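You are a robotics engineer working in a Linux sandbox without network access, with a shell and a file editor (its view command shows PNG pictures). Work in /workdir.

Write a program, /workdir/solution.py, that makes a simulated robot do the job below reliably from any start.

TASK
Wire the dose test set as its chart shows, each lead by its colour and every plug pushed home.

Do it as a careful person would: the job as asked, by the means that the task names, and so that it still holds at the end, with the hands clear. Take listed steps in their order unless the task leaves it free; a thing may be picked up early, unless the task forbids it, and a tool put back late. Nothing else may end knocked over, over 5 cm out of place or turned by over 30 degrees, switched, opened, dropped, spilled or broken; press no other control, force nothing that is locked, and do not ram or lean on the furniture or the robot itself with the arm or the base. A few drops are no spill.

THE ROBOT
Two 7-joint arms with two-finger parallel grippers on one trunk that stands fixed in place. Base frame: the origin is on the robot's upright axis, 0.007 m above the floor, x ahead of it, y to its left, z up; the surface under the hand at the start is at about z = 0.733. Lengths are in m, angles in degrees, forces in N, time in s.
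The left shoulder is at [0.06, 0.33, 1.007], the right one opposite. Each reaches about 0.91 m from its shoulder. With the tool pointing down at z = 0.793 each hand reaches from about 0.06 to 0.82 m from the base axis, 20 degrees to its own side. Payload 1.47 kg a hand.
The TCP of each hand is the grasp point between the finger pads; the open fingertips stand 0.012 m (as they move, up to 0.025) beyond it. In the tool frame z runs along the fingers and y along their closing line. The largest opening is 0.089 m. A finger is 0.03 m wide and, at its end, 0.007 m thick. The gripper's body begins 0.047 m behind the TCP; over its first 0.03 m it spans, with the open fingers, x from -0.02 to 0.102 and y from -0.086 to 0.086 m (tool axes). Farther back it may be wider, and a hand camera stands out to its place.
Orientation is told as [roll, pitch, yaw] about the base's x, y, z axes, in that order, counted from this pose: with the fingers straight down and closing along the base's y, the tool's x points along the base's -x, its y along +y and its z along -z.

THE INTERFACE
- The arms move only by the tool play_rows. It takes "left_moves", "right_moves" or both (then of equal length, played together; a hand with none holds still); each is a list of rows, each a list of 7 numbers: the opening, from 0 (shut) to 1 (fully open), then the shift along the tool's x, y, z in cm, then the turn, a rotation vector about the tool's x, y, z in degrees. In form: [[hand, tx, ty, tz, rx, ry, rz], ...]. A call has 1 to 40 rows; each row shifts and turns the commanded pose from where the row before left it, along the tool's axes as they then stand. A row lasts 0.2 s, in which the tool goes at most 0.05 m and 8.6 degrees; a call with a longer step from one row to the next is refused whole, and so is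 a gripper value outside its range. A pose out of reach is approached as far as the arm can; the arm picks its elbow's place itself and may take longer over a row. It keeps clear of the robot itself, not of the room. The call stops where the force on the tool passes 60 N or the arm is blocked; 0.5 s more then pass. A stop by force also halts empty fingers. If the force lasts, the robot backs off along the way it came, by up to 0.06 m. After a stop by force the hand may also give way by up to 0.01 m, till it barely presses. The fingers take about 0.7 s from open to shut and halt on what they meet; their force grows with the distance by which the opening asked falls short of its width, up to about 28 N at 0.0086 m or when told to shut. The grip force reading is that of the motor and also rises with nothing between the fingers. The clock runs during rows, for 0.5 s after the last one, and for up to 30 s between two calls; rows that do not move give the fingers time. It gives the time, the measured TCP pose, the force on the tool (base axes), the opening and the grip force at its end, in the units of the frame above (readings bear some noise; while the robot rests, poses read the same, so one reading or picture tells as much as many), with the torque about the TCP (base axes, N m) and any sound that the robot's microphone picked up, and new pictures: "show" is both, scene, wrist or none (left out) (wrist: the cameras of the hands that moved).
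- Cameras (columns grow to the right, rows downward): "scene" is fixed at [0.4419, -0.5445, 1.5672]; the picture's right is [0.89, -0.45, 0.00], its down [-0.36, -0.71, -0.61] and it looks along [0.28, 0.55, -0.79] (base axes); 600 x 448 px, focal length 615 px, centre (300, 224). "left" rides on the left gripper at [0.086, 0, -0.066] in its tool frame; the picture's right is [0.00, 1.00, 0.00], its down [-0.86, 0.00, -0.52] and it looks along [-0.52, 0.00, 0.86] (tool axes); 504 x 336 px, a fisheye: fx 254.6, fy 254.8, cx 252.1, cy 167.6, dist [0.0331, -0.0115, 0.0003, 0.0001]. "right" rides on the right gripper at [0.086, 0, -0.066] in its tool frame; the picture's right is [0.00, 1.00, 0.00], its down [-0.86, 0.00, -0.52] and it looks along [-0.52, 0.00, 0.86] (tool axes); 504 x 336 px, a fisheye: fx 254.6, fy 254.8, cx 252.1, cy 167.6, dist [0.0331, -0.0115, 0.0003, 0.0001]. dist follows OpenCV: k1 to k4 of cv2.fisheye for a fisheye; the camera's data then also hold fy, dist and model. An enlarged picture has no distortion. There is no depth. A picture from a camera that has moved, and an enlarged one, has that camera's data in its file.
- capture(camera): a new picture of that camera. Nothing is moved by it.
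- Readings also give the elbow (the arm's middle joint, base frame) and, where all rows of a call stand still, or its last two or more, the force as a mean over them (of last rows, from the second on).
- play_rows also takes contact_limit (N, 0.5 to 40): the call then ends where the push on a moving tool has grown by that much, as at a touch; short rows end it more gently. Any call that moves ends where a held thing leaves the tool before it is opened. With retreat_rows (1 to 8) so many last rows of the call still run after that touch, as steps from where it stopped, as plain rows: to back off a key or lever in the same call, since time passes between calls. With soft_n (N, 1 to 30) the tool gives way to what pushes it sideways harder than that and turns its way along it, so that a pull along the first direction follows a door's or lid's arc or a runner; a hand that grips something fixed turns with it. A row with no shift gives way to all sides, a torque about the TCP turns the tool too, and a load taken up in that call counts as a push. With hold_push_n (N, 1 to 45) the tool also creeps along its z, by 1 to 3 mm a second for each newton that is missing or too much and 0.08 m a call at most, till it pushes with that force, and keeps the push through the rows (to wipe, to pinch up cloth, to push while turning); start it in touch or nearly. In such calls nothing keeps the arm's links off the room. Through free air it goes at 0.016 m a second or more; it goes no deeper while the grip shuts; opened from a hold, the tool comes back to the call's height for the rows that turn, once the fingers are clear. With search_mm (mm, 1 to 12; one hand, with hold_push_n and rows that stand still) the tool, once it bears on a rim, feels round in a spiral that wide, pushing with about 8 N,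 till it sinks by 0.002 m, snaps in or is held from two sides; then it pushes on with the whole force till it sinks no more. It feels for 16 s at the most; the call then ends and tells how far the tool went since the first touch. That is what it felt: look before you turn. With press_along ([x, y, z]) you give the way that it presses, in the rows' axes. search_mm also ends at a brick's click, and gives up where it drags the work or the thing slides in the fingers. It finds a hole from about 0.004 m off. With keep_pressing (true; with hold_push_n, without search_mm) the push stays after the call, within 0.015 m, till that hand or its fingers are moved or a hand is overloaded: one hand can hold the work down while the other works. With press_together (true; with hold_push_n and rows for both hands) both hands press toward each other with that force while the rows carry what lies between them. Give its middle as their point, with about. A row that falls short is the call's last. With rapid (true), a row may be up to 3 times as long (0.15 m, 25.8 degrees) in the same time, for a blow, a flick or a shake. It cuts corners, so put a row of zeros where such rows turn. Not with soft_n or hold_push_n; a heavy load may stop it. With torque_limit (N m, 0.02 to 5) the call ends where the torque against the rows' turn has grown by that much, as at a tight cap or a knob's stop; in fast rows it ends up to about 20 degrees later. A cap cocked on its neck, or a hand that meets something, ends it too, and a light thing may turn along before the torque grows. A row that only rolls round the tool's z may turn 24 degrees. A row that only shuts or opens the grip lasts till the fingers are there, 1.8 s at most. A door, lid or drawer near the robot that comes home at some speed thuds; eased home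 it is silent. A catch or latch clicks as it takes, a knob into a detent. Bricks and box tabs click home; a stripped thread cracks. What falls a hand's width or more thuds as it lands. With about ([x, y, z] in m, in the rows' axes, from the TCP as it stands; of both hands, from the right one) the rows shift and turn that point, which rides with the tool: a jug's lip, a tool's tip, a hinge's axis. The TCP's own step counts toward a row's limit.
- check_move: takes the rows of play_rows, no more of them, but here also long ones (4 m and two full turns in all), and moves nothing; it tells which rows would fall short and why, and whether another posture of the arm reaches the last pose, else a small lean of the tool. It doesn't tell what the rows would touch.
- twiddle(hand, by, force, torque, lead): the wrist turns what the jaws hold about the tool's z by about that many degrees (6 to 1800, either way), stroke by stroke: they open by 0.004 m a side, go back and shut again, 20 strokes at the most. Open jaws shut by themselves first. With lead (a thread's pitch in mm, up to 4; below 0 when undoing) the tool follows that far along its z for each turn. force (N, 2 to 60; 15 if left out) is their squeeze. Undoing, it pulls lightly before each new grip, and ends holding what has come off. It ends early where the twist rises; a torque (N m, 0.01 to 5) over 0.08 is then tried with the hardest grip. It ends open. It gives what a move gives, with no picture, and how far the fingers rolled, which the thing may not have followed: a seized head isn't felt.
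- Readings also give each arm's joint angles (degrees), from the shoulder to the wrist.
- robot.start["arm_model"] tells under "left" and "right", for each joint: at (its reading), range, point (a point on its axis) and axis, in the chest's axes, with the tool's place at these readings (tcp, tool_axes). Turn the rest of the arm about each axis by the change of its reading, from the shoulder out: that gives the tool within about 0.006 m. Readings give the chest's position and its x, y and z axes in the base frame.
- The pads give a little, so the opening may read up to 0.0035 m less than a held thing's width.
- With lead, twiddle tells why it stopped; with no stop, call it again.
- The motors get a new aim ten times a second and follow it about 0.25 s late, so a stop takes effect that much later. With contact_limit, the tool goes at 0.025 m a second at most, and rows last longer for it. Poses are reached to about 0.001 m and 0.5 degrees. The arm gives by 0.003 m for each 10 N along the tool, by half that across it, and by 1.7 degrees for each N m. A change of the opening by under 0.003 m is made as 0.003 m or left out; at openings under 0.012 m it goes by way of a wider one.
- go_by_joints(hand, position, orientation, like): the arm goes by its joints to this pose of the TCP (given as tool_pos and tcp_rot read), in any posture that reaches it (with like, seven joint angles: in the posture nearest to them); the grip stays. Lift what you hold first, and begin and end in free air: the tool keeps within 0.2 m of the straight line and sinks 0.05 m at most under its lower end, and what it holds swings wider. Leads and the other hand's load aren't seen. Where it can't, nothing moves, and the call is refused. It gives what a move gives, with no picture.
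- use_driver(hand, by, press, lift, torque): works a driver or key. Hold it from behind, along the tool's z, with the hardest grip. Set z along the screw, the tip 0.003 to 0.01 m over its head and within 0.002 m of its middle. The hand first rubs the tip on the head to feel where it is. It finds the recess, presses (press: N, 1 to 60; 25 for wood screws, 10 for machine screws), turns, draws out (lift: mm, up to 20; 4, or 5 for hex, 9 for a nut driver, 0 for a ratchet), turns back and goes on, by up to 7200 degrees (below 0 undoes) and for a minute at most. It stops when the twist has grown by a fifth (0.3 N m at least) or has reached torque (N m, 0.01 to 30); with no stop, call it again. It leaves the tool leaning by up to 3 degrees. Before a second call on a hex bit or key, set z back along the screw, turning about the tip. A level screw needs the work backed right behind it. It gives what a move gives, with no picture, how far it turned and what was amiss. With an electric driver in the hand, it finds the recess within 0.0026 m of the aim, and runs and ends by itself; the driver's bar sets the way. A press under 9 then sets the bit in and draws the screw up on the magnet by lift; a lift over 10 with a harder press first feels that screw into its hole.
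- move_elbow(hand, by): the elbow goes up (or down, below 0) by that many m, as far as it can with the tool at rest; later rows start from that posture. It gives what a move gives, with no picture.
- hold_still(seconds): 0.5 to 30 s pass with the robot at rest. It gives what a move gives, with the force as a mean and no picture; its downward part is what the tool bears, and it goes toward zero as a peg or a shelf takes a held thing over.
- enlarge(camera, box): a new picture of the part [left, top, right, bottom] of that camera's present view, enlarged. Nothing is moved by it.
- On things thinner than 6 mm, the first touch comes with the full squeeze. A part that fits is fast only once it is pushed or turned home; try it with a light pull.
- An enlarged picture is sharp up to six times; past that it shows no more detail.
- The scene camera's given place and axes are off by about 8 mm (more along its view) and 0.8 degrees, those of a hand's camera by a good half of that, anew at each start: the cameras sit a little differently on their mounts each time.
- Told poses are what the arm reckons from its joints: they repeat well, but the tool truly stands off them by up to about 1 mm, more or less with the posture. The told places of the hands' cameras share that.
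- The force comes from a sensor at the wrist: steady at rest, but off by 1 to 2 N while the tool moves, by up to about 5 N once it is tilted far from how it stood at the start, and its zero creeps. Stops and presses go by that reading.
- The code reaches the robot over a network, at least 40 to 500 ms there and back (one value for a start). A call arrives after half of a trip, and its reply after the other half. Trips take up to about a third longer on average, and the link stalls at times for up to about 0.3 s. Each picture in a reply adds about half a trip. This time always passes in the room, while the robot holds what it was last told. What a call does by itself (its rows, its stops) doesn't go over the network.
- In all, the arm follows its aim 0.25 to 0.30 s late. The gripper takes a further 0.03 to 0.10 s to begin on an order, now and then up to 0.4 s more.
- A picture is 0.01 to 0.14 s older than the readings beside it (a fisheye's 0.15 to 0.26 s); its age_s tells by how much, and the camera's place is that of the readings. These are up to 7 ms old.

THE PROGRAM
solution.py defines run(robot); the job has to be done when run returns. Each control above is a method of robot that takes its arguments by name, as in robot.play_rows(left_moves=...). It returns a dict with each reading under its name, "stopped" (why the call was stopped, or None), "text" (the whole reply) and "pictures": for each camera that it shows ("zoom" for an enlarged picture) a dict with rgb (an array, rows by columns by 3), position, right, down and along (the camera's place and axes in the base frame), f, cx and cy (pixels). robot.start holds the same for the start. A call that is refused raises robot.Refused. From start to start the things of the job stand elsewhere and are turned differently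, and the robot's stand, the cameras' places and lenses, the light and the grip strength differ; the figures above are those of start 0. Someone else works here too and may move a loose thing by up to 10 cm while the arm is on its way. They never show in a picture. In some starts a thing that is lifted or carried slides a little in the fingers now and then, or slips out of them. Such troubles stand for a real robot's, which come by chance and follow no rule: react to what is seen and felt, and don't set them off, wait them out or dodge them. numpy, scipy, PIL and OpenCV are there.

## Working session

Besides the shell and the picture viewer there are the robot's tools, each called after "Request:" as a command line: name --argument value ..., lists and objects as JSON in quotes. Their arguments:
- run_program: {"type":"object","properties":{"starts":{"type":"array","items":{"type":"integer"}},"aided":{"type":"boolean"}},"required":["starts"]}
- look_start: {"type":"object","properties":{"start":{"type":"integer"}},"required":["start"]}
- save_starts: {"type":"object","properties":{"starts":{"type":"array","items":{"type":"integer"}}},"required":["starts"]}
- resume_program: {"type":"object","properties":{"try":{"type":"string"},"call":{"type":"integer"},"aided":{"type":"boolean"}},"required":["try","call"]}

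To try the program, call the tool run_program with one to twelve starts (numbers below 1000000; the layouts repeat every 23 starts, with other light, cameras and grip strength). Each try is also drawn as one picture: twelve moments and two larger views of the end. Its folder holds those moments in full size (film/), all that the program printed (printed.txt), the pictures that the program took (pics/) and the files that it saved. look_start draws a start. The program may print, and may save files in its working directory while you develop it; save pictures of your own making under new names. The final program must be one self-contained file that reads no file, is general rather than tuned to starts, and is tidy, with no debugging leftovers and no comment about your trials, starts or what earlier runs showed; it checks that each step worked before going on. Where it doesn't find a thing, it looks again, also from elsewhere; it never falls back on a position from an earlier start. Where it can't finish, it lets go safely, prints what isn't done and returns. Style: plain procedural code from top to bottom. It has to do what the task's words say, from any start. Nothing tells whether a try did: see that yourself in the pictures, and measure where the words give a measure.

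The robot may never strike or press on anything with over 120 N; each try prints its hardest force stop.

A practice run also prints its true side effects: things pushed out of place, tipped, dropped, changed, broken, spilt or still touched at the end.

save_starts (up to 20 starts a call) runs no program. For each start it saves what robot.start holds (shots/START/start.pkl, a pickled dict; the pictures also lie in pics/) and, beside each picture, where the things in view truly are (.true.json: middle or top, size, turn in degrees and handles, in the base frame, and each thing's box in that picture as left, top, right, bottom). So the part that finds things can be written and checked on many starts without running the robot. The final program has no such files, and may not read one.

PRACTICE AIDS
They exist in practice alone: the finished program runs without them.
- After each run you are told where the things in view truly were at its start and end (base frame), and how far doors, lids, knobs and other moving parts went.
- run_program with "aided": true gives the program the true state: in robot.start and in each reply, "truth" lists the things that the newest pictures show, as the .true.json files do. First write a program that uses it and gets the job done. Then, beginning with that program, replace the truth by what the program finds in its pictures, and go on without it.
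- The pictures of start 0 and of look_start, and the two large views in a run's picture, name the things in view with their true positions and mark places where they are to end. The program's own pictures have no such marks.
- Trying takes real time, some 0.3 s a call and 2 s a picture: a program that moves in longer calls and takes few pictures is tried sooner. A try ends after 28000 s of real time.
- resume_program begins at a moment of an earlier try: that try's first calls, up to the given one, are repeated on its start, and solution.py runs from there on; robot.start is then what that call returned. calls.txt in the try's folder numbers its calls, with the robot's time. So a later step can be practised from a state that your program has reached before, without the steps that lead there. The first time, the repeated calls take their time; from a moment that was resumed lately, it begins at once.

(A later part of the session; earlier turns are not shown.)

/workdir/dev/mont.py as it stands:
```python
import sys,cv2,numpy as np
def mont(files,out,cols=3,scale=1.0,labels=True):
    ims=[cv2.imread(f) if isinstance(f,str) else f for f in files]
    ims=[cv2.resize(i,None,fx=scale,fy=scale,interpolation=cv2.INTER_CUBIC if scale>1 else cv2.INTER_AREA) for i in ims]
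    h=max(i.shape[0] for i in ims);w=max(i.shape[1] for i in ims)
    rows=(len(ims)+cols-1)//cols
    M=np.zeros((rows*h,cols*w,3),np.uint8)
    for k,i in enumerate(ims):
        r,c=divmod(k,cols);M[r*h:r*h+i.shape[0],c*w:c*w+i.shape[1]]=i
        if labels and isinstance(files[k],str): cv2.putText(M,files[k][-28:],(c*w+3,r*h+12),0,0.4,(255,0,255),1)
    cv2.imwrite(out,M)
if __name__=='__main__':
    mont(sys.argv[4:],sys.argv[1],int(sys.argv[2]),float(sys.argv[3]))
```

```bash
cd /workdir; cat src/55_held.py src/60_plug.py src/90_main.py dev/debug_tail.py dev/mk.sh
```

```text
# ---------------------------------------------------------------- a plug seen from close by

def plug_edges(job, colour, eye):
    """Points on the edges of a plug's body that show from the eye (plug frame), each with a
    direction across its edge, which points outward on the outline, and whether it is on the outline."""
    width, height = HALF_WIDTH[colour], HALF_HEIGHT[colour]
    bevel, front, rear = (0.0008, 0.0008, 0.0008) if colour == "white" else (0.586 * width, 0.0, 0.0017)
    section = np.array([(0, y * (width - a), z * (height - b)) for y in (1, -1) for z in (1, -1)
                        for a, b in ((0, bevel), (bevel, 0))])
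    rings = [(HALF_LENGTH, front), (HALF_LENGTH - front, 0), (rear - HALF_LENGTH, 0), (-HALF_LENGTH, 0.8 * rear)]
    corners = np.concatenate([section * [1, 1 - inset / width, 1 - inset / height] + [x, 0, 0] for x, inset in rings])
    hull = ConvexHull(job["scale"] * np.unique(corners, axis=0))
    normals, facing = hull.equations[:, :3], hull.equations @ np.r_[eye, 1] > 0
    edges = []
    for face in np.flatnonzero(facing):
        for opposite, other in enumerate(hull.neighbors[face]):
            if normals[face] @ normals[other] < 0.95 and (face < other or not facing[other]):
                a, b = hull.points[np.delete(hull.simplices[face], opposite)]
                across = np.cross(b - a, a - eye)
                across *= np.sign(across @ a) / np.linalg.norm(across)
                count = round(np.linalg.norm(np.cross(b - a, eye)) / np.linalg.norm(eye) / 0.0015)
                edges += [(a + (b - a) * (i + 0.5) / count, across, not facing[other]) for i in range(count)]
    return [np.array(part) for part in zip(*edges)]


def edge_rater(job, view, colour, guess, blur):
    """A function that rates plug poses (set frame) by how their edges meet those of the view."""
    camera = inverse(job["set"]) @ view["camera"]
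    eye = (inverse(guess) @ camera)[:3, 3]
    points, across, outline = plug_edges(job, colour, eye)
    image = np.sqrt(cv2.GaussianBlur(np.float32(view["rgb"]), (0, 0), 0.6 * blur * view["f"] / np.linalg.norm(eye)))
    tint = np.array(TINT[colour]) / np.linalg.norm(TINT[colour])

    def rate(poses):
        inner, outer = [sample(image, project(dict(view, camera=camera), apply_each(poses, points + way * across)))
                        for way in (-blur, blur)]
        step = inner - outer
        return (np.tanh(np.linalg.norm(step, axis=-1)) + outline * np.tanh(step @ tint)).mean(1)

    return rate


def fit_held_plug(job, view, colour, guess):
    """The pose (set frame) of the plug between the fingers, which may have slid or tipped in them."""
    for blur, steps, counts in ((0.0007, [0.001, 0, 0.0007, 0, 3, 0], [8, 0, 9, 0, 7, 0]),
                                (0.0003, [0.0005, 0.0002, 0.0003, 0, 1, 0], [4, 2, 4, 0, 3, 0]),
                                (0.0002, [0.0002, 0.0001, 0.0001, 0, 0.4, 0.5], [4, 1, 4, 0, 3, 1])):
        guess, rating = best_pose(edge_rater(job, view, colour, guess, blur), guess, steps, counts)
    return guess, rating


# ---------------------------------------------------------------- plugging in

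def press(job, hand, force, rows, **options):
    """Push toward the boxes with a force."""
    way = (job["set"][:3, 0] @ hand_pose(job, hand)[:3, :3]).tolist()
    play(job, **{hand + "_moves": still_rows(job, hand, rows)}, hold_push_n=force, press_along=way, **options)
    job["aim"][hand] = hand_pose(job, hand)


def push_home(job, hand, held, seat, pin):
    """Feel the pin into its socket and push ever harder until it snaps; gives the gap that is left."""
    def gap():
        return (seat - tool_in_set(job, hand) @ held)[0, 3]

    def say(what): dbg(what, (tool_in_set(job, hand) @ held - seat)[:3, 3] * 1000, angles(tool_in_set(job, hand) @ held), hand_force(job, hand) @ job["set"][:3, :3], job["now"].get("heard"), (job["now"]["stopped"] or "")[28:70], held=held)  # dbg

    job["snapped"] = False
    say("aligned")  # dbg
    nudge(job, hand, [gap() + 0.004, 0, 0], step=0.002, contact_limit=3)
    say("contact")  # dbg
    if not job["snapped"] and gap() > pin - 0.004:
        press(job, hand, 9, 5, search_mm=3)
        say("search")  # dbg
    for force in (10, 14, 18, 22, 25):
        if job["snapped"] or gap() < -0.005:
            break
        press(job, hand, force, 8, soft_n=2)
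        say("push %d" % force)  # dbg
    press(job, hand, 1.5, 5, soft_n=2)
    say("eased")  # dbg
    return gap()


def plug_in(job, hand, held, name):
    """Line a held plug up with its socket and push it home; the fingers stay shut."""
    colour, seat = SOCKETS[name][0], seat_pose(job, name)
    pin = PIN[colour] * job["scale"]
    waiting = shifted(seat, [-pin - 0.012, 0, -0.01])
    if not move(job, hand, shifted(waiting, [0, 0, 0.04]) @ inverse(held), waiting @ inverse(held), contact_limit=8):
        return False
    view = look(job, hand, [apply(waiting, [-0.03, 0, -0.008]), socket_point(job, name, LABEL_HEIGHT)])
    socket = find_socket(job, view, name, 0.004)
    dbg("inhand", name, None if socket is None else (socket - socket_point(job, name)) * 1000, view=view, held=held, name=name, job=job)
    if socket is not None:
        seat = shifted(seat, socket - socket_point(job, name))
    before, point = shifted(seat, [-pin - 0.004, 0, 0]), [HALF_LENGTH + pin, 0, 0]
    move(job, hand, before @ inverse(held), step=0.005)
    settle(job, hand, apply(held, point), apply(before, point))
    left = push_home(job, hand, held, seat, pin)
    if job["snapped"] or left < 0.002:
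        return True
    nudge(job, hand, [-pin - 0.01, 0, 0], step=0.004, soft_n=2)
    return False


# ---------------------------------------------------------------- the job

def loose_plugs(job):
    """The plugs that lie about, by the socket that each is to go into."""
    plugs = {}
    for colour in COLOURS:
        names = [name for name in SOCKETS if SOCKETS[name][0] == colour and name not in job["filled"]]
        found = sorted(find_plugs(job, colour, len(names)) if names else [], key=lambda plug: -plug[1, 3])
        if len(found) < len(names) and found and found[0][1, 3] < 0:
            names.reverse()
        plugs.update(zip(names, found))
    return plugs


def plan_plug(job, name, plug):
    half_width = HALF_WIDTH[SOCKETS[name][0]] * job["scale"]
    return plan_grasp(job, obstacle_heights(job), plug, half_width, (14, 5, 22, 30), seat_pose(job, name))


def wire_one(job, name, plug, plan):
    """Take a plug and put it into its socket; where that can't be done yet, lay it out better."""
    colour = SOCKETS[name][0]
    look_closely(job, plan.get("hand", "left" if plug[1, 0] > 0 else "right"), plug)
    plug, rating = fit_lying_plug(job, colour, plug[:3, 3])
    plan = plan_plug(job, name, plug)
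    dbg("plug", name, rating, plug[:2, 3] * 1000, angles(plug)[0], plan["cost"], plan.get("hand"), plan.get("info"), plug=plug, name=name, job=job)
    if rating < PLUG_RATING:
        return False
    if plan["cost"] > BLOCKED:
        tug(job, colour, plug)
        return False
    hand = plan["hand"]
    if not close_on(job, plan, 2 * HALF_WIDTH[colour] * job["scale"]):
        return False
    tool = tool_in_set(job, hand)
    held = inverse(tool) @ plug
    held = pose(held[:3, 3] * [1, 0, 1], 0, np.degrees(np.arctan2(-held[2, 0], held[0, 0])))
    if plan["reaches"] and carry(job, hand, held, seat_pose(job, name)) and plug_in(job, hand, held, name):
        let_go(job, hand)
        view = look(job, hand, apply(seat_pose(job, name), [[-0.04, 0, 0], [0.015, 0, 0.03]]))
        dbg("seated", name, job["snapped"], view=view, name=name, job=job)
        job["filled"].add(name)
        return True
    near = [-0.12, 0.6 * SOCKETS[name][1], 0]
    lay_down(job, hand, held, free_spot(job, obstacle_heights(job), near, 0))
    return False


def run(robot):
    job = {"robot": robot, "now": robot.start, "scale": 1.0, "filled": set(), "snapped": False}
    job["aim"] = {hand: hand_pose(job, hand) for hand in HANDS}
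    job["grip"] = {hand: 1.0 for hand in HANDS}
    job["lens"] = {hand: as_view(robot.start["pictures"][hand]) for hand in HANDS}
    job["mount"] = {hand: inverse(job["aim"][hand]) @ job["lens"][hand]["told"] for hand in HANDS}
    job["skew"] = {hand: np.eye(4) for hand in HANDS}
    failures = dict.fromkeys(SOCKETS, 0)
    if locate_set(job) and calibrate(job):
        for _ in range(13):
            if not survey(job) or len(job["filled"]) == len(SOCKETS):
                break
            plugs = loose_plugs(job)
            plans = {name: plan_plug(job, name, plug) for name, plug in plugs.items()}
            dbg("plans", {name.split()[-1] if "elec" in name else name[:3]: round(float(plan["cost"]), 1) for name, plan in plans.items()}, plugs=plugs, job=job)
            if not plans:
                break
            name = min(plans, key=lambda n: min(plans[n]["cost"], 20) + 0.15 * ORDER.index(n) + failures[n])
            failures[name] += not wire_one(job, name, plugs[name], plans[name])
    print("not done:", [name for name in SOCKETS if name not in job["filled"]], sum(failures.values()))


# ---- development wrapper
import pickle as _pickle, time as _time, traceback as _tb
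_run = run
class _Spy:
    def __init__(self, robot):
        self._r = robot; self.start = robot.start; self.Refused = robot.Refused; self.log = [("start", {}, _slim(robot.start))]
    def __getattr__(self, name):
        def call(**kw):
            r = getattr(self._r, name)(**kw)
            self.log.append((name, kw, _slim(r)))
            return r
        return call
def _slim(r):
    return {k: v for k, v in r.items() if k != "pictures"}
def run(robot):
    global SPY
    SPY = spy = _Spy(robot); t = _time.time(); c = _time.process_time()
    np.set_printoptions(precision=1, suppress=True, linewidth=200)
    try:
        _run(spy)
    except Exception:
        TXT.append(_tb.format_exc()); raise
    finally:
        _pickle.dump((spy.log, DBG), open("log.pkl", "wb"))
        open("debug.txt", "w").write("\n".join(TXT) + "\nreal %.0f cpu %.0f\n" % (_time.time() - t, _time.process_time() - c))
DBG, TXT = [], []
def dbg_info(*a):
    return " ".join("%.3g" % x for x in a)
def dbg(*a, **data):
    n = len(SPY.log) - 1
    TXT.append("[%d] " % n + " ".join(str(round(float(x), 3)) if isinstance(x, (float, np.floating)) else str(x) for x in a))
    if data:
        DBG.append((n, a[0], _pickle.loads(_pickle.dumps({k: ({q: w for q, w in v.items() if q not in ("robot", "lens", "now", "map")} if k == "job" else v) for k, v in data.items()}))))
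cd /workdir
cat src/*.py > dev/lib.py; printf '\n\ndef dbg(*a,**k):\n    if VERB[0]: print("   dbg",*a)\nVERB=[False]\ndef dbg_info(*a):\n    return " ".join("%%.3g" %% x for x in a)\n' >> dev/lib.py
cat src/*.py dev/debug_tail.py > solution.py
python3 -m pyflakes solution.py 2>/dev/null; python3 -m py_compile solution.py
```

```bash
cd /workdir; cat dev/summ.py dev/calls.py dev/show.py dev/inhand1.py dev/blue.py dev/t_plan.py dev/base.py; ls runs/008_start0 runs/008_start0/film | head -40
```

```text
import sys,re,glob
for d in sys.argv[1:]:
    print('==',d)
    line=''
    for l in open(d+'/debug.txt'):
        l=l.rstrip(); m=re.match(r'\[(\d+)\] (\S+) ?(.*)',l)
        if not m: print(line); line=''; print(l); continue
        n,k,r=m.groups(); r=re.sub(r'\s+',' ',r).replace('[ ','[').replace('electrometer ','')
        if k in('blue','red','yellow','white','survey','close','plans','aligned','eased'): continue
        if k=='track':
            v=[abs(float(x)) for x in re.search(r'\[(.*)\]',r).group(1).split()]
            if max(v)>1.5: line+=' |TRACK '+r
            continue
        if k in('plug','calibrated'):
            if line: print(line)
            line=f'[{n}] '+r; continue
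        if k=='closed': line+=' |cl '+' '.join(r.split()[:2])
        elif k=='carried': line+='' if r.startswith('True') else ' |CARRY '+r
        elif k=='inhand': line+=' |sk '+r[r.find('[')+3:] if '[' in r else ' |NOSOCKET'
        elif k in('contact','search','push'):
            b=re.findall(r'\[(.*?)\]',r); p=b[0].split(); a=b[1].split()
            line+=' |'+(k[0] if k!='push' else r.split()[0])+':'+p[0]+('*' if 'snap' in r else '')+('(%s;%s)'%(','.join(p[1:]),','.join(a)) if k=='search' else '')
        elif k=='seated': line+=' => '+' '.join(r.split()[1+(not r.split()[1] in('True','False')):]).replace('OUT ','')
        else: line+=' |'+k.upper()+' '+r
    print(line)
import pickle,sys,numpy as np
np.set_printoptions(precision=1,suppress=True,linewidth=200)
log,D=pickle.load(open(sys.argv[1]+'/log.pkl','rb'))
for i in range(int(sys.argv[2]),min(int(sys.argv[3])+1,len(log))):
    n,k,r=log[i]
    hs=[h for h in('left','right') if h+'_moves' in k]
    s=[t for t in r.get('truth',[]) if t['name']=='dose test set']
    print(i,n,r.get('time'),{a:(len(b) if 'moves' in a else b) for a,b in k.items() if a not in('press_along','box')},*[(r[h+'_tool_pos'],r[h+'_tcp_rot'],r[h+'_contact_force'],r[h+'_opening']) for h in hs],(r.get('stopped') or '')[:75],r.get('heard') or '',s and (s[0]['centre'],s[0]['yaw']))
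import pickle,sys,cv2
sys.path.insert(0,'dev')
from mont import mont
# show.py cols scale run:tag[:lo-hi] ...
ims=[]
for a in sys.argv[3:]:
    p=a.split(':'); log,D=pickle.load(open('runs/'+p[0]+'/log.pkl','rb'))
    lo,hi=map(int,p[2].split('-')) if len(p)>2 else (0,10**6)
    for n,t,x in D:
        if t in p[1].split(',') and lo<=n<=hi:
            for v in x.get('views',[x.get('view')]):
                im=v['rgb'][::-1,::-1,::-1].copy(); cv2.putText(im,p[0].split('t')[-1]+' %d'%n,(5,30),0,1.1,(255,0,255),2); ims.append(im)
mont(ims,'view/show.png',int(sys.argv[1]),float(sys.argv[2]))
from inhand0 import *
import time
def overlay(job,v,c,P,size=300):
    cam=inverse(job['set'])@v['camera']; pts,ac,ol=plug_edges(job,c,(inverse(P)@cam)[:3,3])
    px=project(dict(v,camera=cam),apply(P,pts)); mid=(px.min(0)+px.max(0))/2; k=size/(np.ptp(px,axis=0).max()*1.35)
    M=np.array([[k,0,size*0.4-k*mid[0]],[0,k,size/2-k*mid[1]]])
    im=cv2.warpAffine((255*(v['rgb'][:,:,::-1]/255)**0.7).astype(np.uint8),M,(int(size*.8),size),flags=cv2.INTER_CUBIC)
    for p,o in zip(px*k+M[:,2],ol): cv2.circle(im,tuple(np.rint(p*8).astype(int)),6,(0,255,0) if o else (255,0,255),-1,cv2.LINE_AA,3)
    return im
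if __name__=='__main__':
  ims=[]
  for d in sys.argv[1:]:
    log,D=pickle.load(open(d+'/log.pkl','rb'))
    for n,tag,x in D:
        if tag!='inhand': continue
        v,job=x['view'],x['job']; c=SOCKETS[x['name']][0]; sc=job['scale']
        G=inverse(job['set'])@v['told']@inverse(job['mount'][v['hand']])@x['held']
        t0=time.time(); P,r=fit_held_plug(job,v,c,G); t0=time.time()-t0
        W=job['set']@P; t=true_near(log,n,c,W[:3,3]) 
        e=apply(inverse(W),t['centre'])-[.015*sc-FR[c]*sc/1.04,0,0] if t else np.zeros(3)
        M=inverse(G)@P
        print(d[-3:],n,c[0],v['hand'][0],'%.2f'%r,'mv',M[:3,3]*1000,angles(M)[:2],'err',e*1000,t and 90-t['tilt'],'%.1f'%angles(W)[1])
        im=overlay(job,v,c,P); cv2.putText(im,d.split('t')[-1]+' %d'%n,(3,14),0,.5,(255,255,0),1); ims.append(im)
  print('%.1fs'%t0)
  mont(ims,'view/inhand.png',8,1)
import sys,json,glob
sys.path.insert(0,'dev')
from lib import *
FR={'blue':.005,'red':.016,'white':.016,'yellow':.0135}
def layout(s):
    T=[]
    for f in glob.glob(f'shots/{s}/pics/*.true.json'):
        for t in json.load(open(f))['things']:
            if not any(u['name']==t['name'] and u['centre']==t['centre'] for u in T): T.append(t)
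    S=[t for t in T if t['name']=='dose test set']
    if not S: return None
    S=S[0]; sc=S['size'][0]/.556
    fr=pose([*S['centre'][:2],S['foot_top_z'][0]+.008*sc],wrap(S['yaw']+90,180))@pose([.0715*sc,0,0])
    pl=[(t['name'].split()[0],inverse(fr)@pose(t['centre'],t['yaw']+90)@pose([FR[t['name'].split()[0]]*sc/1.04-.015*sc,0,0])) for t in T if t['name'].endswith('plug')]
    return dict(set=fr,scale=sc,filled=set()),pl
if __name__=='__main__':
  for s in range(23):
    L=layout(s)
    if not L: continue
    job,pl=L; out=''
    for c,P in sorted(pl,key=lambda a:-a[1][1,3]):
        if c not in('blue','red'): continue
        best=None
        for roll in (0,4,7,10,13,16,20,25):
            ok=[l for l in (-12,-5,0,5,10,20,30) for r in {roll,-roll} if not hits_set(job,apply(P@grip_pose(l,r,.02,.0005-P[2,3]),hand_points(.02))) and min(stretch(h,job['set']@P@grip_pose(l,r,.02,0)) for h in HANDS)<1]
            if ok: best=(roll,min(ok),max(ok)); break
        if c=='blue' or not best or best[0]>0: out+=' %s(%d,%d,%d):%s'%(c[0],*(P[:2,3]*1000),angles(P)[0],best)
    print(s,out)
from t_map import *
VERB[0]=False
for s in range(12):
    log,D=pickle.load(open(f'runs/007_start{s}/log.pkl','rb'))
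    (sk,fr,sc),m=cal2.fit(cal2.data[s],np.array([14.1,49.9,12])/1000,wt=3)
    job=dict(scale=sc,set=fr,filled=set(),map=np.zeros((len(MAP_AXES[0]),len(MAP_AXES[1]),4),np.float32))
    for n,tag,d in D:
        v=d['view'];v['camera']=v['told']@sk[v['hand']]
        update_map(job,v,[-0.16,0.18*HANDS[v['hand']]],0.185)
    pl=loose_plugs(job); t=time.time()
    P={n:plan_plug(job,n,p) for n,p in pl.items()}
    print(s,'%.1fs'%(time.time()-t),[round(float(P[n]['cost']),1) for n in ORDER])
    if s in(0,11):
        for n in ORDER: print('   ',n,pl[n][:2,3]*1000,angles(pl[n])[:1],P[n].get('hand'),P[n].get('info'))
import pickle
import numpy as np, cv2
from scipy.spatial.transform import Rotation as Rot
R0=np.diag([-1.,1.,-1.])
S={}
def rot(roll,pitch,yaw): return Rot.from_euler('xyz',[roll,pitch,yaw],degrees=True).as_matrix()@R0
def note(r):
    for k,v in r.items():
        if k not in('pictures',): S[k]=v
    return r
def pose(h): return np.array(S[h+'_tool_pos'],float),rot(*S[h+'_tcp_rot'])
def rows_to(p0,Ra,p1,Rb,g,step=0.04,ang=7.5):
    rv=Rot.from_matrix(Ra.T@Rb).as_rotvec(degrees=True)
    n=int(max(1,np.ceil(np.linalg.norm(p1-p0)/step),np.ceil(np.linalg.norm(rv)/ang)))
    out=[];R=Ra.copy();d=Rot.from_rotvec(rv/n,degrees=True).as_matrix()
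    for i in range(n):
        out.append([float(g)]+[float(x) for x in R.T@(p1-p0)/n*100]+[float(x) for x in rv/n]);R=R@d
    return out
def go(robot,h,p,R,g,step=0.04,**kw):
    p0,Ra=pose(h);rows=rows_to(p0,Ra,np.array(p,float),R,g,step)
    for i in range(0,len(rows),40):
        r=note(robot.play_rows(**{h+'_moves':rows[i:i+40]},**kw))
    return r
N=[0]
def keep(name,pic,extra=None):
    N[0]+=1
    pickle.dump({'pic':pic,'S':dict(S),'extra':extra},open(f'k{N[0]:03d}_{name}.pkl','wb'))
runs/008_start0:
calls.txt
debug.txt
film
film.png
log.pkl
pics
printed.txt
solution.py

runs/008_start0/film:
00_0s.png
01_18s.png
02_41s.png
03_73s.png
04_98s.png
05_130s.png
06_159s.png
07_200s.png
08_260s.png
09_327s.png
10_415s.png
11_506s.png
```

```bash
cd /workdir; python3 dev/summ.py runs/008_start* | cut -c1-220
```

```text
== runs/008_start0
[17] 23 16 8 0.183 [683.7 15.3 740.6] 5.479 1.042
[22] POWER 0.872 [-109.5 220.3] 88.5 0.83 left 14 0 4 1 0.757 0 0.708 0.816 |cl 0.275 14.0 |sk  1. 0.5] |c:-7.3 |s:-0.6*(0.1,0.2;0.1,0.7,1.8) => True
[44] kV 0.868 [-209.6 170.7] 43.0 0.662 left 14 0 4 1 0.757 0 0.528 0.849 |cl 0.375 14.0 |sk  1. 0.7] |c:-9.1 |10:-2. |14:1.4* => True
[65] DOSE 0.876 [-62. -222.4] -93.0 1.22 right 5 7 4 1 0.875 0 0.769 0.904 |cl 0.153 14.4 |sk  -0.7 0.6] |c:-16.6 |10:-9.9 |14:-8.8 |18:-6.7 |22:-0.8 |25:2.* => True
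[90] printer DATA 0.809 [-156.2 224.3] 71.5 0.758 left 14 0 4 1 0.757 0 0.608 0.752 |cl 0.275 18.0 |sk  0.8 0.5] |c:-7.5 |s:-0.1*(-0.1,1.6;-0.,1.5,0.7) => True
[112] kV sensor OUT 0.859 [-170.9 -191. ] -47.0 0.724 right 14 0 4 1 0.757 0.0307 0.599 0.8 |SHORT right [4.4 -3.1 0.2] [0.1 0.4 0.8] |cl 4.675 21.6
[125] ion chamber OUT 0.867 [-100. 197.7] 123.0 0.94 left 14 0 4 1 0.757 0 0.787 0.7 |cl -0.025 14.0 |sk  0.3 0.2] |c:-26.9 |s:-10.5(0.3,0.4;0.1,0.7,0.) |10:-9.7 |14:-9.5 |18:-7.1 |22:1.* => True
[150] PRINT 0.848 [-142. -194.] -88.5 1.83 right 14 -7 2 1 0.488 0.23 0.767 0.861 |cl 0.194 18.4 |sk  -0.4 0.6] |c:-7. |s:-1.2(-1.,3.;1.4,6.8,-2.9) |10:-1.2 |14:-1.1 |18:-0.8 |22:-0.7 |25:-0.7 => False
[174] battery OUT 0.876 [-115. -210.] -87.0 0.838 right 14 0 4 1 0.757 0 0.747 0.776 |SHORT right [1.5 -4.9 0.7] [-0.4 -0.1 0.8] |cl 19.075 21.6
[183] kV sensor OUT 0.86 [-171.3 -191.4] -48.5 0.698 right 14 0 4 1 0.757 0 0.6 0.8 |cl 0.475 14.0 |sk  -0.2 0.8] |c:-5.8 |10:-0.1 |14:2.5* => True
[204] battery OUT 0.868 [-114.5 -210.4] -87.0 0.838 right 14 0 4 1 0.757 0 0.748 0.776 |cl 0.075 13.6 |sk  -0. 0.7] |c:-4.1 |10:-1.8 |14:0.2 |18:2.1* => True
real 1094 cpu 24

== runs/008_start1
[17] 23 16 8 0.111 [660.1 -69.4 747.7] 3.532 1.032
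[22] PRINT 0.865 [-160.6 -185.7] -48.5 0.678 right 14 0 4 1 0.757 0 0.535 0.754 |cl 0.953 18.0 |sk  0.4 0.5] |c:-7.6 |s:0.3*(0.,2.1;-0.1,2.6,-1.) => True
[43] POWER 0.865 [-106.5 222.3] 93.0 0.852 left 14 0 4 1 0.757 0 0.742 0.852 |cl 0.153 13.7 |sk  0.2 -0. ] |c:-6. |s:-2.1(-0.1,1.5;-0.7,3.9,0.3) |10:-1.9 |14:-1.8 |18:-1.7 |22:-1.5 |25:-1.3 => False
[70] kV sensor OUT 0.866 [-201.5 -218. ] -93.0 0.792 right 14 0 4 1 0.757 0 0.544 0.723 |cl -0.347 14.0 |sk  0.4 -0. ] |c:-10.8 |s:1.7*(-0.3,0.5;-0.,0.7,-0.4) => True
[93] DOSE 0.879 [-61.5 -218. ] -91.5 1.194 right 5 7 4 1 0.876 0 0.699 0.817 |cl -0.261 14.0 |sk  0.6 0.1] |c:-15.7 |10:-5.7 |14:1.8* => True
[114] kV 0.879 [-201.5 213.3] 94.5 1.057 left 14 0 4 1 0.757 0.235 0.63 0.889 |cl 4.453 13.7 |sk  0.3 -0.1] |c:-6.4 |10:-2.6 |14:1.5* => True
[137] printer DATA 0.83 [-173.8 222.2] 133.0 0.938 left 14 0 4 1 0.757 0 0.698 0.776 |cl 0.453 18.0 |sk  0.4 0.5] |c:-4.8 |s:0.4(-1.6,1.3;1.8,1.6,2.9) |10:0.5 |14:3.* => True |TRACK 12 [2.1 -1. -0.4] 0.237
[162] battery OUT 0.854 [-110.7 -207.5] -61.5 0.739 right 14 0 4 1 0.757 0 0.629 0.716 |cl -0.047 14.4 |sk  1. -0.] |c:-7.3 |s:1.5(0.3,1.;-1.2,2.5,-4.2) |10:1.7 |14:9.4 => False |TRACK 12 [6.1 -0.7 1.2] 0.179
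[186] ion chamber OUT 0.85 [-22.8 185.7] 30.0 1.435 left 5 -13 4 1 0.571 0 0.738 0.747 |cl 0.269 14.0 |sk  1.1 -0.4] |c:-18.4 |10:-17.1 |14:-9.8 |18:14.6 => False |TRACK 12 [6.6 0.4 -1.1] 0.14
real 1128 cpu 19

== runs/008_start2
[17] 24 16 8 0.158 [616.5 -50.8 754.7] -3.714 0.961
[22] PRINT 0.753 [-157.4 -161. ] -75.5 0.749 right 14 0 4 1 0.757 0 0.546 0.704 |cl -0.468 16.8 |sk  0.5 0.2] |c:-7. |s:-2.9(0.1,1.7;-0.3,2.,-0.4) |10:-2.7 |14:1.1* => True
[44] POWER 0.867 [-93.8 186.1] 127.0 0.977 left 14 0 4 1 0.703 0 0.775 0.784 |cl 0.432 12.7 |sk  0.3 -0.5] |c:-6.2 |s:-1.5(1.4,0.2;-3.4,3.2,0.5) |10:-1.4 |14:-1.3 |18:0.2 |22:2.8* => True
[69] kV 0.865 [-202.2 184.8] 105.5 0.87 left 14 0 4 1 0.703 0 0.598 0.813 |cl -0.768 12.7 |sk  0.2 -0.3] |c:-10.6 |s:-5.3(0.,1.5;0.3,0.2,-0.4) |10:-3.6 |14:-2.4 |18:-1.4 |22:0.4 |25:0.8 => False |TRACK 11 [1.6 -0.4 0. ] 
[97] printer DATA 0.732 [-147.5 191.7] 87.0 0.805 left 14 0 4 1 0.757 0 0.637 0.728 |cl 0.332 16.8 |sk  0.7 -0.1] |c:-6.1 |s:-1.8(1.3,3.3;-3.7,6.5,-0.2) |10:-1.7 |14:-1.8 |18:-1.6 |22:-1.4 |25:4.3 => False |TRACK 11 [4.4
[124] kV sensor OUT 0.868 [-200.8 -188.7] -70.0 0.789 right 14 0 4 1 0.703 0.0483 0.461 0.654 |cl -0.768 12.7 |sk  0.5 -0.2] |c:-11.5 |s:-4.4(0.1,2.;0.7,1.3,-0.3) |10:-3.8 |14:-3.3 |18:-2.9 |22:1.* => True
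[150] battery OUT 0.863 [-113.1 -146.3] -81.5 0.821 right 14 0 4 1 0.703 0 0.634 0.613 |cl 0.732 12.7 |CARRY False stopped in row 12 (right hand): the force on the tool changed by as much as was asked; the commanded pose
real 942 cpu 19

== runs/008_start3
[17] 24 16 8 0.27 [678.4 -86.9 756.4] 0.325 0.977
[22] POWER 0.87 [-88.4 184.5] 107.0 0.943 left 14 0 4 1 0.72 0 0.862 0.895 |cl -0.092 12.9 |sk  -1. 0.2] |c:-7.4 |s:1.6*(0.2,0.7;0.1,1.4,0.4) => True
[43] PRINT 0.806 [-169.5 -179.1] -103.0 0.921 right 14 0 4 1 0.757 0.076 0.638 0.772 |cl 0.308 17.3 |sk  1.2 -0.4] |c:-7.1 |s:-0.6(0.3,3.3;0.3,0.8,-0.) |10:1.5* => True
[65] kV 0.872 [-191.5 207. ] 93.0 0.855 left 14 0 4 1 0.72 0 0.686 0.928 |cl -0.092 13.1 |sk  -0.7 0.2] |c:-6.3 |10:-3.7 |14:1.1* => True
[88] printer DATA 0.835 [-147.2 221.2] 73.0 0.788 left 14 0 4 1 0.757 0 0.697 0.828 |cl 0.608 16.8 |sk  -0.3 -0.3] |SHORT left [4.5 -2.8 0.8] [0.4 0.6 -0. ] |c:-6.3 |s:2.4*(-0.4,2.6;0.3,1.1,0.7) => True
[110] kV sensor OUT 0.87 [-192.6 -219.5] -67.0 0.741 right 14 0 4 1 0.72 0 0.521 0.739 |cl 0.708 13.1 |sk  0.7 0. ] |c:-10.4 |s:2.1*(0.3,1.7;0.4,1.3,-0.1) => True
[131] battery OUT 0.858 [-88.9 -183.5] -64.5 0.784 right 14 0 4 1 0.72 0 0.686 0.724 |cl 0.508 13.1 |sk  0.5 -0. ] |c:-6.1 |s:2.8*(0.5,1.1;0.,0.3,0.2) => True
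[153] ion chamber OUT 0.866 [-38. 177.6] 104.0 1.688 left 5 -13 4 1 0.526 0 0.816 0.804 |SHORT left [-3.8 -2.3 3. ] [-0.3 -0.7 0.3] |cl 1.506 9.7
[166] ion chamber OUT 0.864 [-38.7 177.7] 103.0 1.685 left 5 -13 4 1 0.526 0 0.813 0.804 |cl -0.094 12.9 |sk  -0.1 -0.1] |c:-18.3 |10:8.3 => False |TRACK 12 [3.3 -0.3 -0.5] 0.969
[187] DOSE 0.847 [-70.7 276.3] 57.0 1.065 left 14 0 4 1 0.72 0 0.743 0.965 |cl 0.008 13.6 |sk  0.2 -0. ] |c:-26.2 |s:3.1(2.5,5.2;-0.1,7.9,-0.2) |10:3.1 |14:3.1 |18:3.1 |22:3.1 |25:3.1 => False
real 1041 cpu 20
```

View /workdir/start0/pics/000_scene.png

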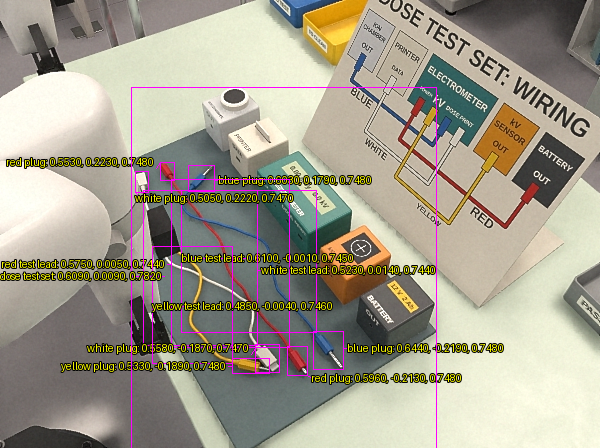

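View /workdir/runs/008_start0/film.png

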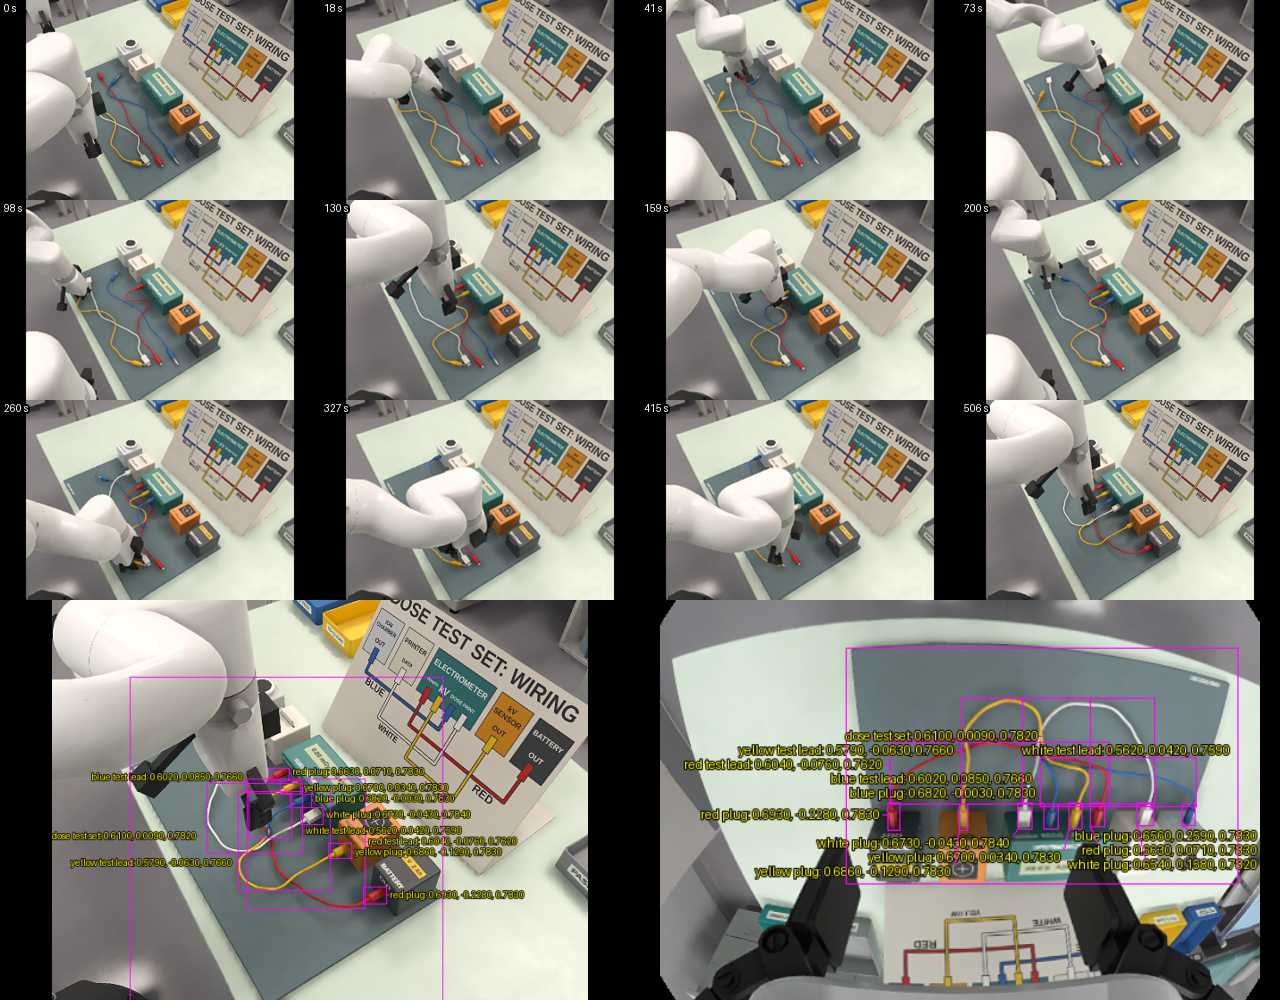

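```bash
cd /workdir; python3 dev/show.py 4 0.42 008_start0:seated; cat runs/008_start0/printed.txt | head -20; python3 - <<'E'
import pickle
log,D=pickle.load(open('runs/008_start0/log.pkl','rb'))
print(log[30][2]['text'])
for t in log[-1][2]['truth']: print(t)
print(log[30][2].keys())
E
```

```text
not done: [] 2
3.37 times; it has an f, cx and cy of its own
{'name': 'blue test lead', 'centre': [0.602, 0.085, 0.766], 'corners': [[0.61, 0.249, 0.784], [0.589, -0.031, 0.766], [0.649, -0.006, 0.783], [0.623, 0.255, 0.783]], 'top_z': 0.784}
{'name': 'blue plug', 'centre': [0.656, 0.259, 0.783], 'size': [0.014, 0.014, 0.07], 'yaw': 96.0, 'tilt': 90, 'foot_top_z': [0.776, 0.79]}
{'name': 'blue plug', 'centre': [0.682, -0.003, 0.783], 'size': [0.014, 0.014, 0.07], 'yaw': -85.0, 'tilt': 90, 'foot_top_z': [0.775, 0.791]}
{'name': 'red test lead', 'centre': [0.604, -0.076, 0.762], 'corners': [[0.64, 0.069, 0.783], [0.59, 0.06, 0.778], [0.644, -0.224, 0.778], [0.671, -0.231, 0.783]], 'top_z': 0.783}
{'name': 'red plug', 'centre': [0.663, 0.071, 0.783], 'size': [0.014, 0.014, 0.049], 'yaw': -85.0, 'tilt': 91, 'foot_top_z': [0.775, 0.79]}
{'name': 'red plug', 'centre': [0.693, -0.228, 0.783], 'size': [0.014, 0.014, 0.049], 'yaw': -84.0, 'tilt': 90, 'foot_top_z': [0.776, 0.79]}
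{'name': 'white test lead', 'centre': [0.562, 0.042, 0.759], 'corners': [[0.632, 0.156, 0.782], [0.527, 0.093, 0.753], [0.532, -0.025, 0.743], [0.651, -0.047, 0.784]], 'top_z': 0.784}
{'name': 'white plug', 'centre': [0.654, 0.158, 0.782], 'size': [0.018, 0.012, 0.049], 'yaw': -84.0, 'tilt': 92, 'foot_top_z': [0.775, 0.789]}
{'name': 'white plug', 'centre': [0.673, -0.043, 0.784], 'size': [0.018, 0.012, 0.049], 'yaw': -81.0, 'tilt': 88, 'foot_top_z': [0.777, 0.79]}
{'name': 'yellow test lead', 'centre': [0.579, -0.063, 0.766], 'corners': [[0.645, 0.032, 0.783], [0.595, 0.029, 0.778], [0.534, -0.121, 0.764], [0.661, -0.132, 0.783]], 'top_z': 0.783}
{'name': 'yellow plug', 'centre': [0.67, 0.034, 0.783], 'size': [0.014, 0.014, 0.054], 'yaw': -85.0, 'tilt': 90, 'foot_top_z': [0.776, 0.79]}
{'name': 'yellow plug', 'centre': [0.686, -0.129, 0.783], 'size': [0.014, 0.014, 0.054], 'yaw': -84.0, 'tilt': 90, 'foot_top_z': [0.776, 0.79]}
{'name': 'dose test set', 'centre': [0.61, 0.009, 0.782], 'size': [0.578, 0.339, 0.098], 'yaw': -84.0, 'tilt': 0, 'foot_top_z': [0.733, 0.831]}
dict_keys(['stopped', 'text', '3.37 times; it has an f, cx and cy of its own', 'truth'])
```

View /workdir/view/show.png

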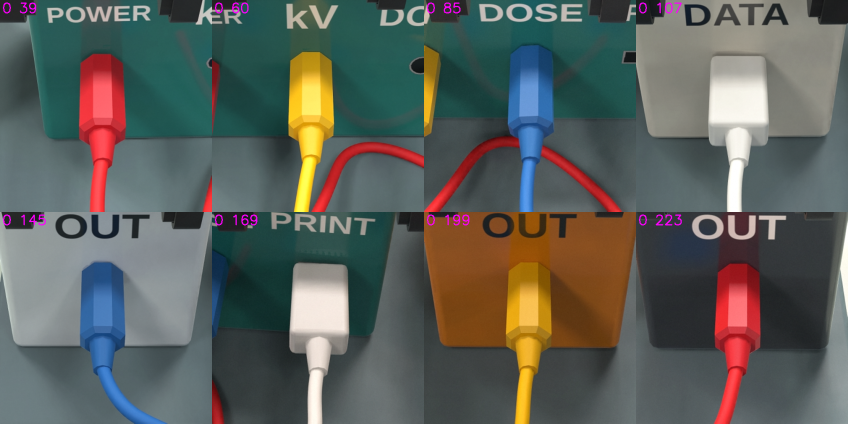

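```bash
cd /workdir; python3 dev/calls.py runs/008_start0 17 44 | cut -c1-260; python3 - <<'E'
import pickle
log,D=pickle.load(open('runs/008_start0/log.pkl','rb'))
print(log[35][2]['text'])
seen=set()
for s in range(4):
    log,D=pickle.load(open(f'runs/008_start{s}/log.pkl','rb'))
    import re
    for n,k,r in log:
        t=re.sub(r'[\d.]+','#',str(r.get('stopped')))+' | '+str(r.get('heard'))
        if t not in seen: seen.add(t); print(t)
E
```

```text
17 enlarge None {'camera': 'right'}   ([0.609, 0.009, 0.782], -84.0)
18 play_rows 29.4 {'left_moves': 9, 'right_moves': 9} ([0.4968, 0.1485, 1.0559], [0.0, 0.0, 5.6], [-0.1, 0.2, -0.1], 0.0888) ([0.5248, -0.1509, 1.0551], [0.0, -0.1, 5.6], [-0.2, -0.1, 0.6], 0.0888)   ([0.609, 0.009, 0.782], -84.0)
19 enlarge None {'camera': 'left'}   ([0.609, 0.009, 0.782], -84.0)
20 enlarge None {'camera': 'right'}   ([0.609, 0.009, 0.782], -84.0)
21 play_rows 35.0 {'left_moves': 12, 'right_moves': 12} ([0.5523, 0.2484, 0.8818], [0.2, 0.1, 92.5], [0.1, -0.1, 0.0], 0.0888) ([0.3601, -0.4043, 1.0594], [0.0, -0.1, -30.0], [-0.1, 0.1, 0.4], 0.0888)   ([0.609, 0.009, 0.782], -84.0)
22 enlarge None {'camera': 'left'}   ([0.609, 0.009, 0.782], -84.0)
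23 play_rows 37.0 {'left_moves': 3} ([0.5555, 0.215, 0.8668], [-0.2, -14.2, 94.0], [-0.2, 0.0, -0.6], 0.0216)   ([0.609, 0.009, 0.782], -84.0)
24 play_rows 41.1 {'left_moves': 3, 'contact_limit': 8} ([0.5548, 0.2155, 0.7886], [-0.2, -14.1, 94.0], [-0.1, 0.2, -0.5], 0.0216)   ([0.609, 0.009, 0.782], -84.0)
25 play_rows 42.3 {'left_moves': 2} ([0.5544, 0.2145, 0.7878], [-0.2, -14.1, 94.0], [-0.3, 0.2, -0.5], 0.0216)   ([0.609, 0.009, 0.782], -84.0)
26 play_rows 44.7 {'left_moves': 8, 'contact_limit': 4} ([0.5545, 0.2144, 0.7698], [-0.2, -14.1, 94.0], [-0.4, 0.4, 0.1], 0.0216)   ([0.609, 0.009, 0.782], -84.0)
27 play_rows 46.3 {'left_moves': 3} ([0.5544, 0.2143, 0.7698], [-0.2, -14.1, 94.0], [-0.3, -0.1, -0.3], 0.014)   ([0.609, 0.009, 0.782], -84.0)
28 play_rows 56.1 {'left_moves': 16, 'contact_limit': 10} ([0.5989, 0.0651, 0.8339], [0.1, -14.3, 5.4], [-0.3, 0.1, -0.8], 0.014)   ([0.609, 0.009, 0.782], -84.0)
29 play_rows 60.1 {'left_moves': 3, 'contact_limit': 8} ([0.6333, 0.0686, 0.7954], [0.1, -14.3, 5.4], [-0.5, -0.3, -0.8], 0.014)   ([0.609, 0.009, 0.782], -84.0)
30 enlarge None {'camera': 'left'}   ([0.609, 0.009, 0.782], -84.0)
31 play_rows 62.0 {'left_moves': 4} ([0.6408, 0.0697, 0.8057], [0.1, -14.3, 5.4], [-0.4, -0.2, -0.8], 0.014)   ([0.609, 0.009, 0.782], -84.0)
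32 play_rows 63.2 {'left_moves': 2} ([0.6408, 0.0698, 0.8044], [0.1, -14.3, 5.4], [-0.4, -0.2, -0.9], 0.014)   ([0.609, 0.009, 0.782], -84.0)
33 play_rows 64.4 {'left_moves': 2} ([0.6395, 0.0694, 0.8046], [0.1, -14.3, 5.4], [-0.5, -0.1, -0.9], 0.014)   ([0.609, 0.009, 0.782], -84.0)
34 play_rows 66.2 {'left_moves': 10, 'contact_limit': 3} ([0.6454, 0.0699, 0.8045], [0.1, -14.4, 5.4], [1.2, -0.2, -1.1], 0.014) stopped in row 5 (left hand): the force on the tool changed by as much as w  ([0.609, 0.009, 0.782], -84.0)
35 play_rows 72.7 {'left_moves': 5, 'hold_push_n': 9, 'search_mm': 3} ([0.6525, 0.07, 0.8051], [1.8, -13.4, 5.1], [-0.4, -0.2, -1.5], 0.014) stopped in row 5 (left hand): it sank and bears again, or is held from two  snap ([0.609, 0.009, 0.782], -84.0)
36 play_rows 74.5 {'left_moves': 5, 'hold_push_n': 1.5, 'soft_n': 2} ([0.6525, 0.07, 0.8051], [1.8, -13.4, 5.1], [-0.7, 0.1, -0.9], 0.0136)   ([0.609, 0.009, 0.782], -84.0)
37 play_rows 76.1 {'left_moves': 3} ([0.6525, 0.07, 0.8051], [1.8, -13.4, 5.1], [-0.6, -0.2, -0.9], 0.0228)   ([0.609, 0.009, 0.782], -84.0)
38 play_rows 78.1 {'left_moves': 6} ([0.6275, 0.0667, 0.8802], [1.8, -13.4, 5.1], [-0.5, -0.1, -0.9], 0.0228)   ([0.609, 0.009, 0.782], -84.0)
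39 enlarge None {'camera': 'left'}   ([0.609, 0.009, 0.782], -84.0)
40 play_rows 81.2 {'left_moves': 9, 'right_moves': 9} ([0.497, 0.148, 1.0555], [0.0, -0.2, 5.4], [0.0, 0.1, 0.0], 0.0888) ([0.5257, -0.1499, 1.0548], [-0.2, -0.1, 5.4], [-0.2, 0.0, 0.8], 0.0888)   ([0.609, 0.009, 0.782], -84.0)
41 enlarge None {'camera': 'left'}   ([0.609, 0.009, 0.782], -84.0)
42 enlarge None {'camera': 'right'}   ([0.609, 0.009, 0.782], -84.0)
43 play_rows 86.3 {'left_moves': 9, 'right_moves': 9} ([0.4738, 0.1831, 0.8804], [0.1, 0.0, 48.4], [0.1, 0.1, -0.1], 0.0888) ([0.36, -0.405, 1.059], [0.0, 0.1, -30.0], [-0.3, 0.3, 0.6], 0.0888)   ([0.609, 0.009, 0.782], -84.0)
44 enlarge None {'camera': 'left'}   ([0.609, 0.009, 0.782], -84.0)
time: 72.7
left_tool_pos: [0.6525, 0.07, 0.8051]
left_tcp_rot: [1.8, -13.4, 5.1]
left_contact_force: [-0.4, -0.2, -1.5]
left_mean force: [-7.62, 0.45, 0.63]
left_moment: [0.03, -0.11, 0.01]
left_opening: 0.014
left_gripper_force: 27.6
left_joint angles: [35.1, 38.5, -11.2, 94.4, -2.6, 37.2, -145.9]
left_elbow: [0.248, 0.2101, 1.2039]
right_tool_pos: [0.3601, -0.4042, 1.0593]
right_tcp_rot: [0.0, -0.1, -30.0]
right_contact_force: [-0.4, 0.2, 0.6]
right_mean force: [-0.49, 0.15, 0.66]
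right_moment: [-0.03, -0.06, 0.0]
right_opening: 0.0888
right_gripper_force: 0.0
right_joint angles: [20.0, -37.6, -24.3, 131.4, -14.7, 83.8, -148.1]
right_elbow: [-0.0651, -0.3981, 1.2681]
left joints allow a turn about the tool's z of: [50.0, -360.0]
the left tool went since the first touch: [0.0041, -0.0002, 0.0003]
chest position: [0.0, 0.0, 1.0071]
chest axes: [[1.0, 0.0, 0.0], [0.0, 1.0, 0.0], [0.0, 0.0, 1.0]]
heard: snap
stopped in row 5 (left hand): it sank and bears again, or is held from two sides; the commanded pose is now the measured one
None | None
stopped in row # (left hand): the force on the tool changed by as much as was asked; the commanded pose now lies on the row's line, as far along as the tool got | None
stopped in row # (left hand): it sank and bears again, or is held from two sides; the commanded pose is now the measured one | snap
None | snap
stopped in row # (right hand): the force on the tool changed by as much as was asked; the commanded pose now lies on the row's line, as far along as the tool got | None
stopped in row # (left hand): it sank and bears again, or is held from two sides; the commanded pose is now the measured one | None
stopped in row # (right hand): it sank and bears again, or is held from two sides; the commanded pose is now the measured one | None
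stopped in row # (right hand): it sank and bears again, or is held from two sides; the commanded pose is now the measured one | snap
stopped in row # (left hand): the held thing left the tool; the commanded pose is now the measured one | None
stopped in row # (left hand): the force on the tool passed its limit at # N (the readings are from after the stop); the commanded pose is now the measured one | None
```

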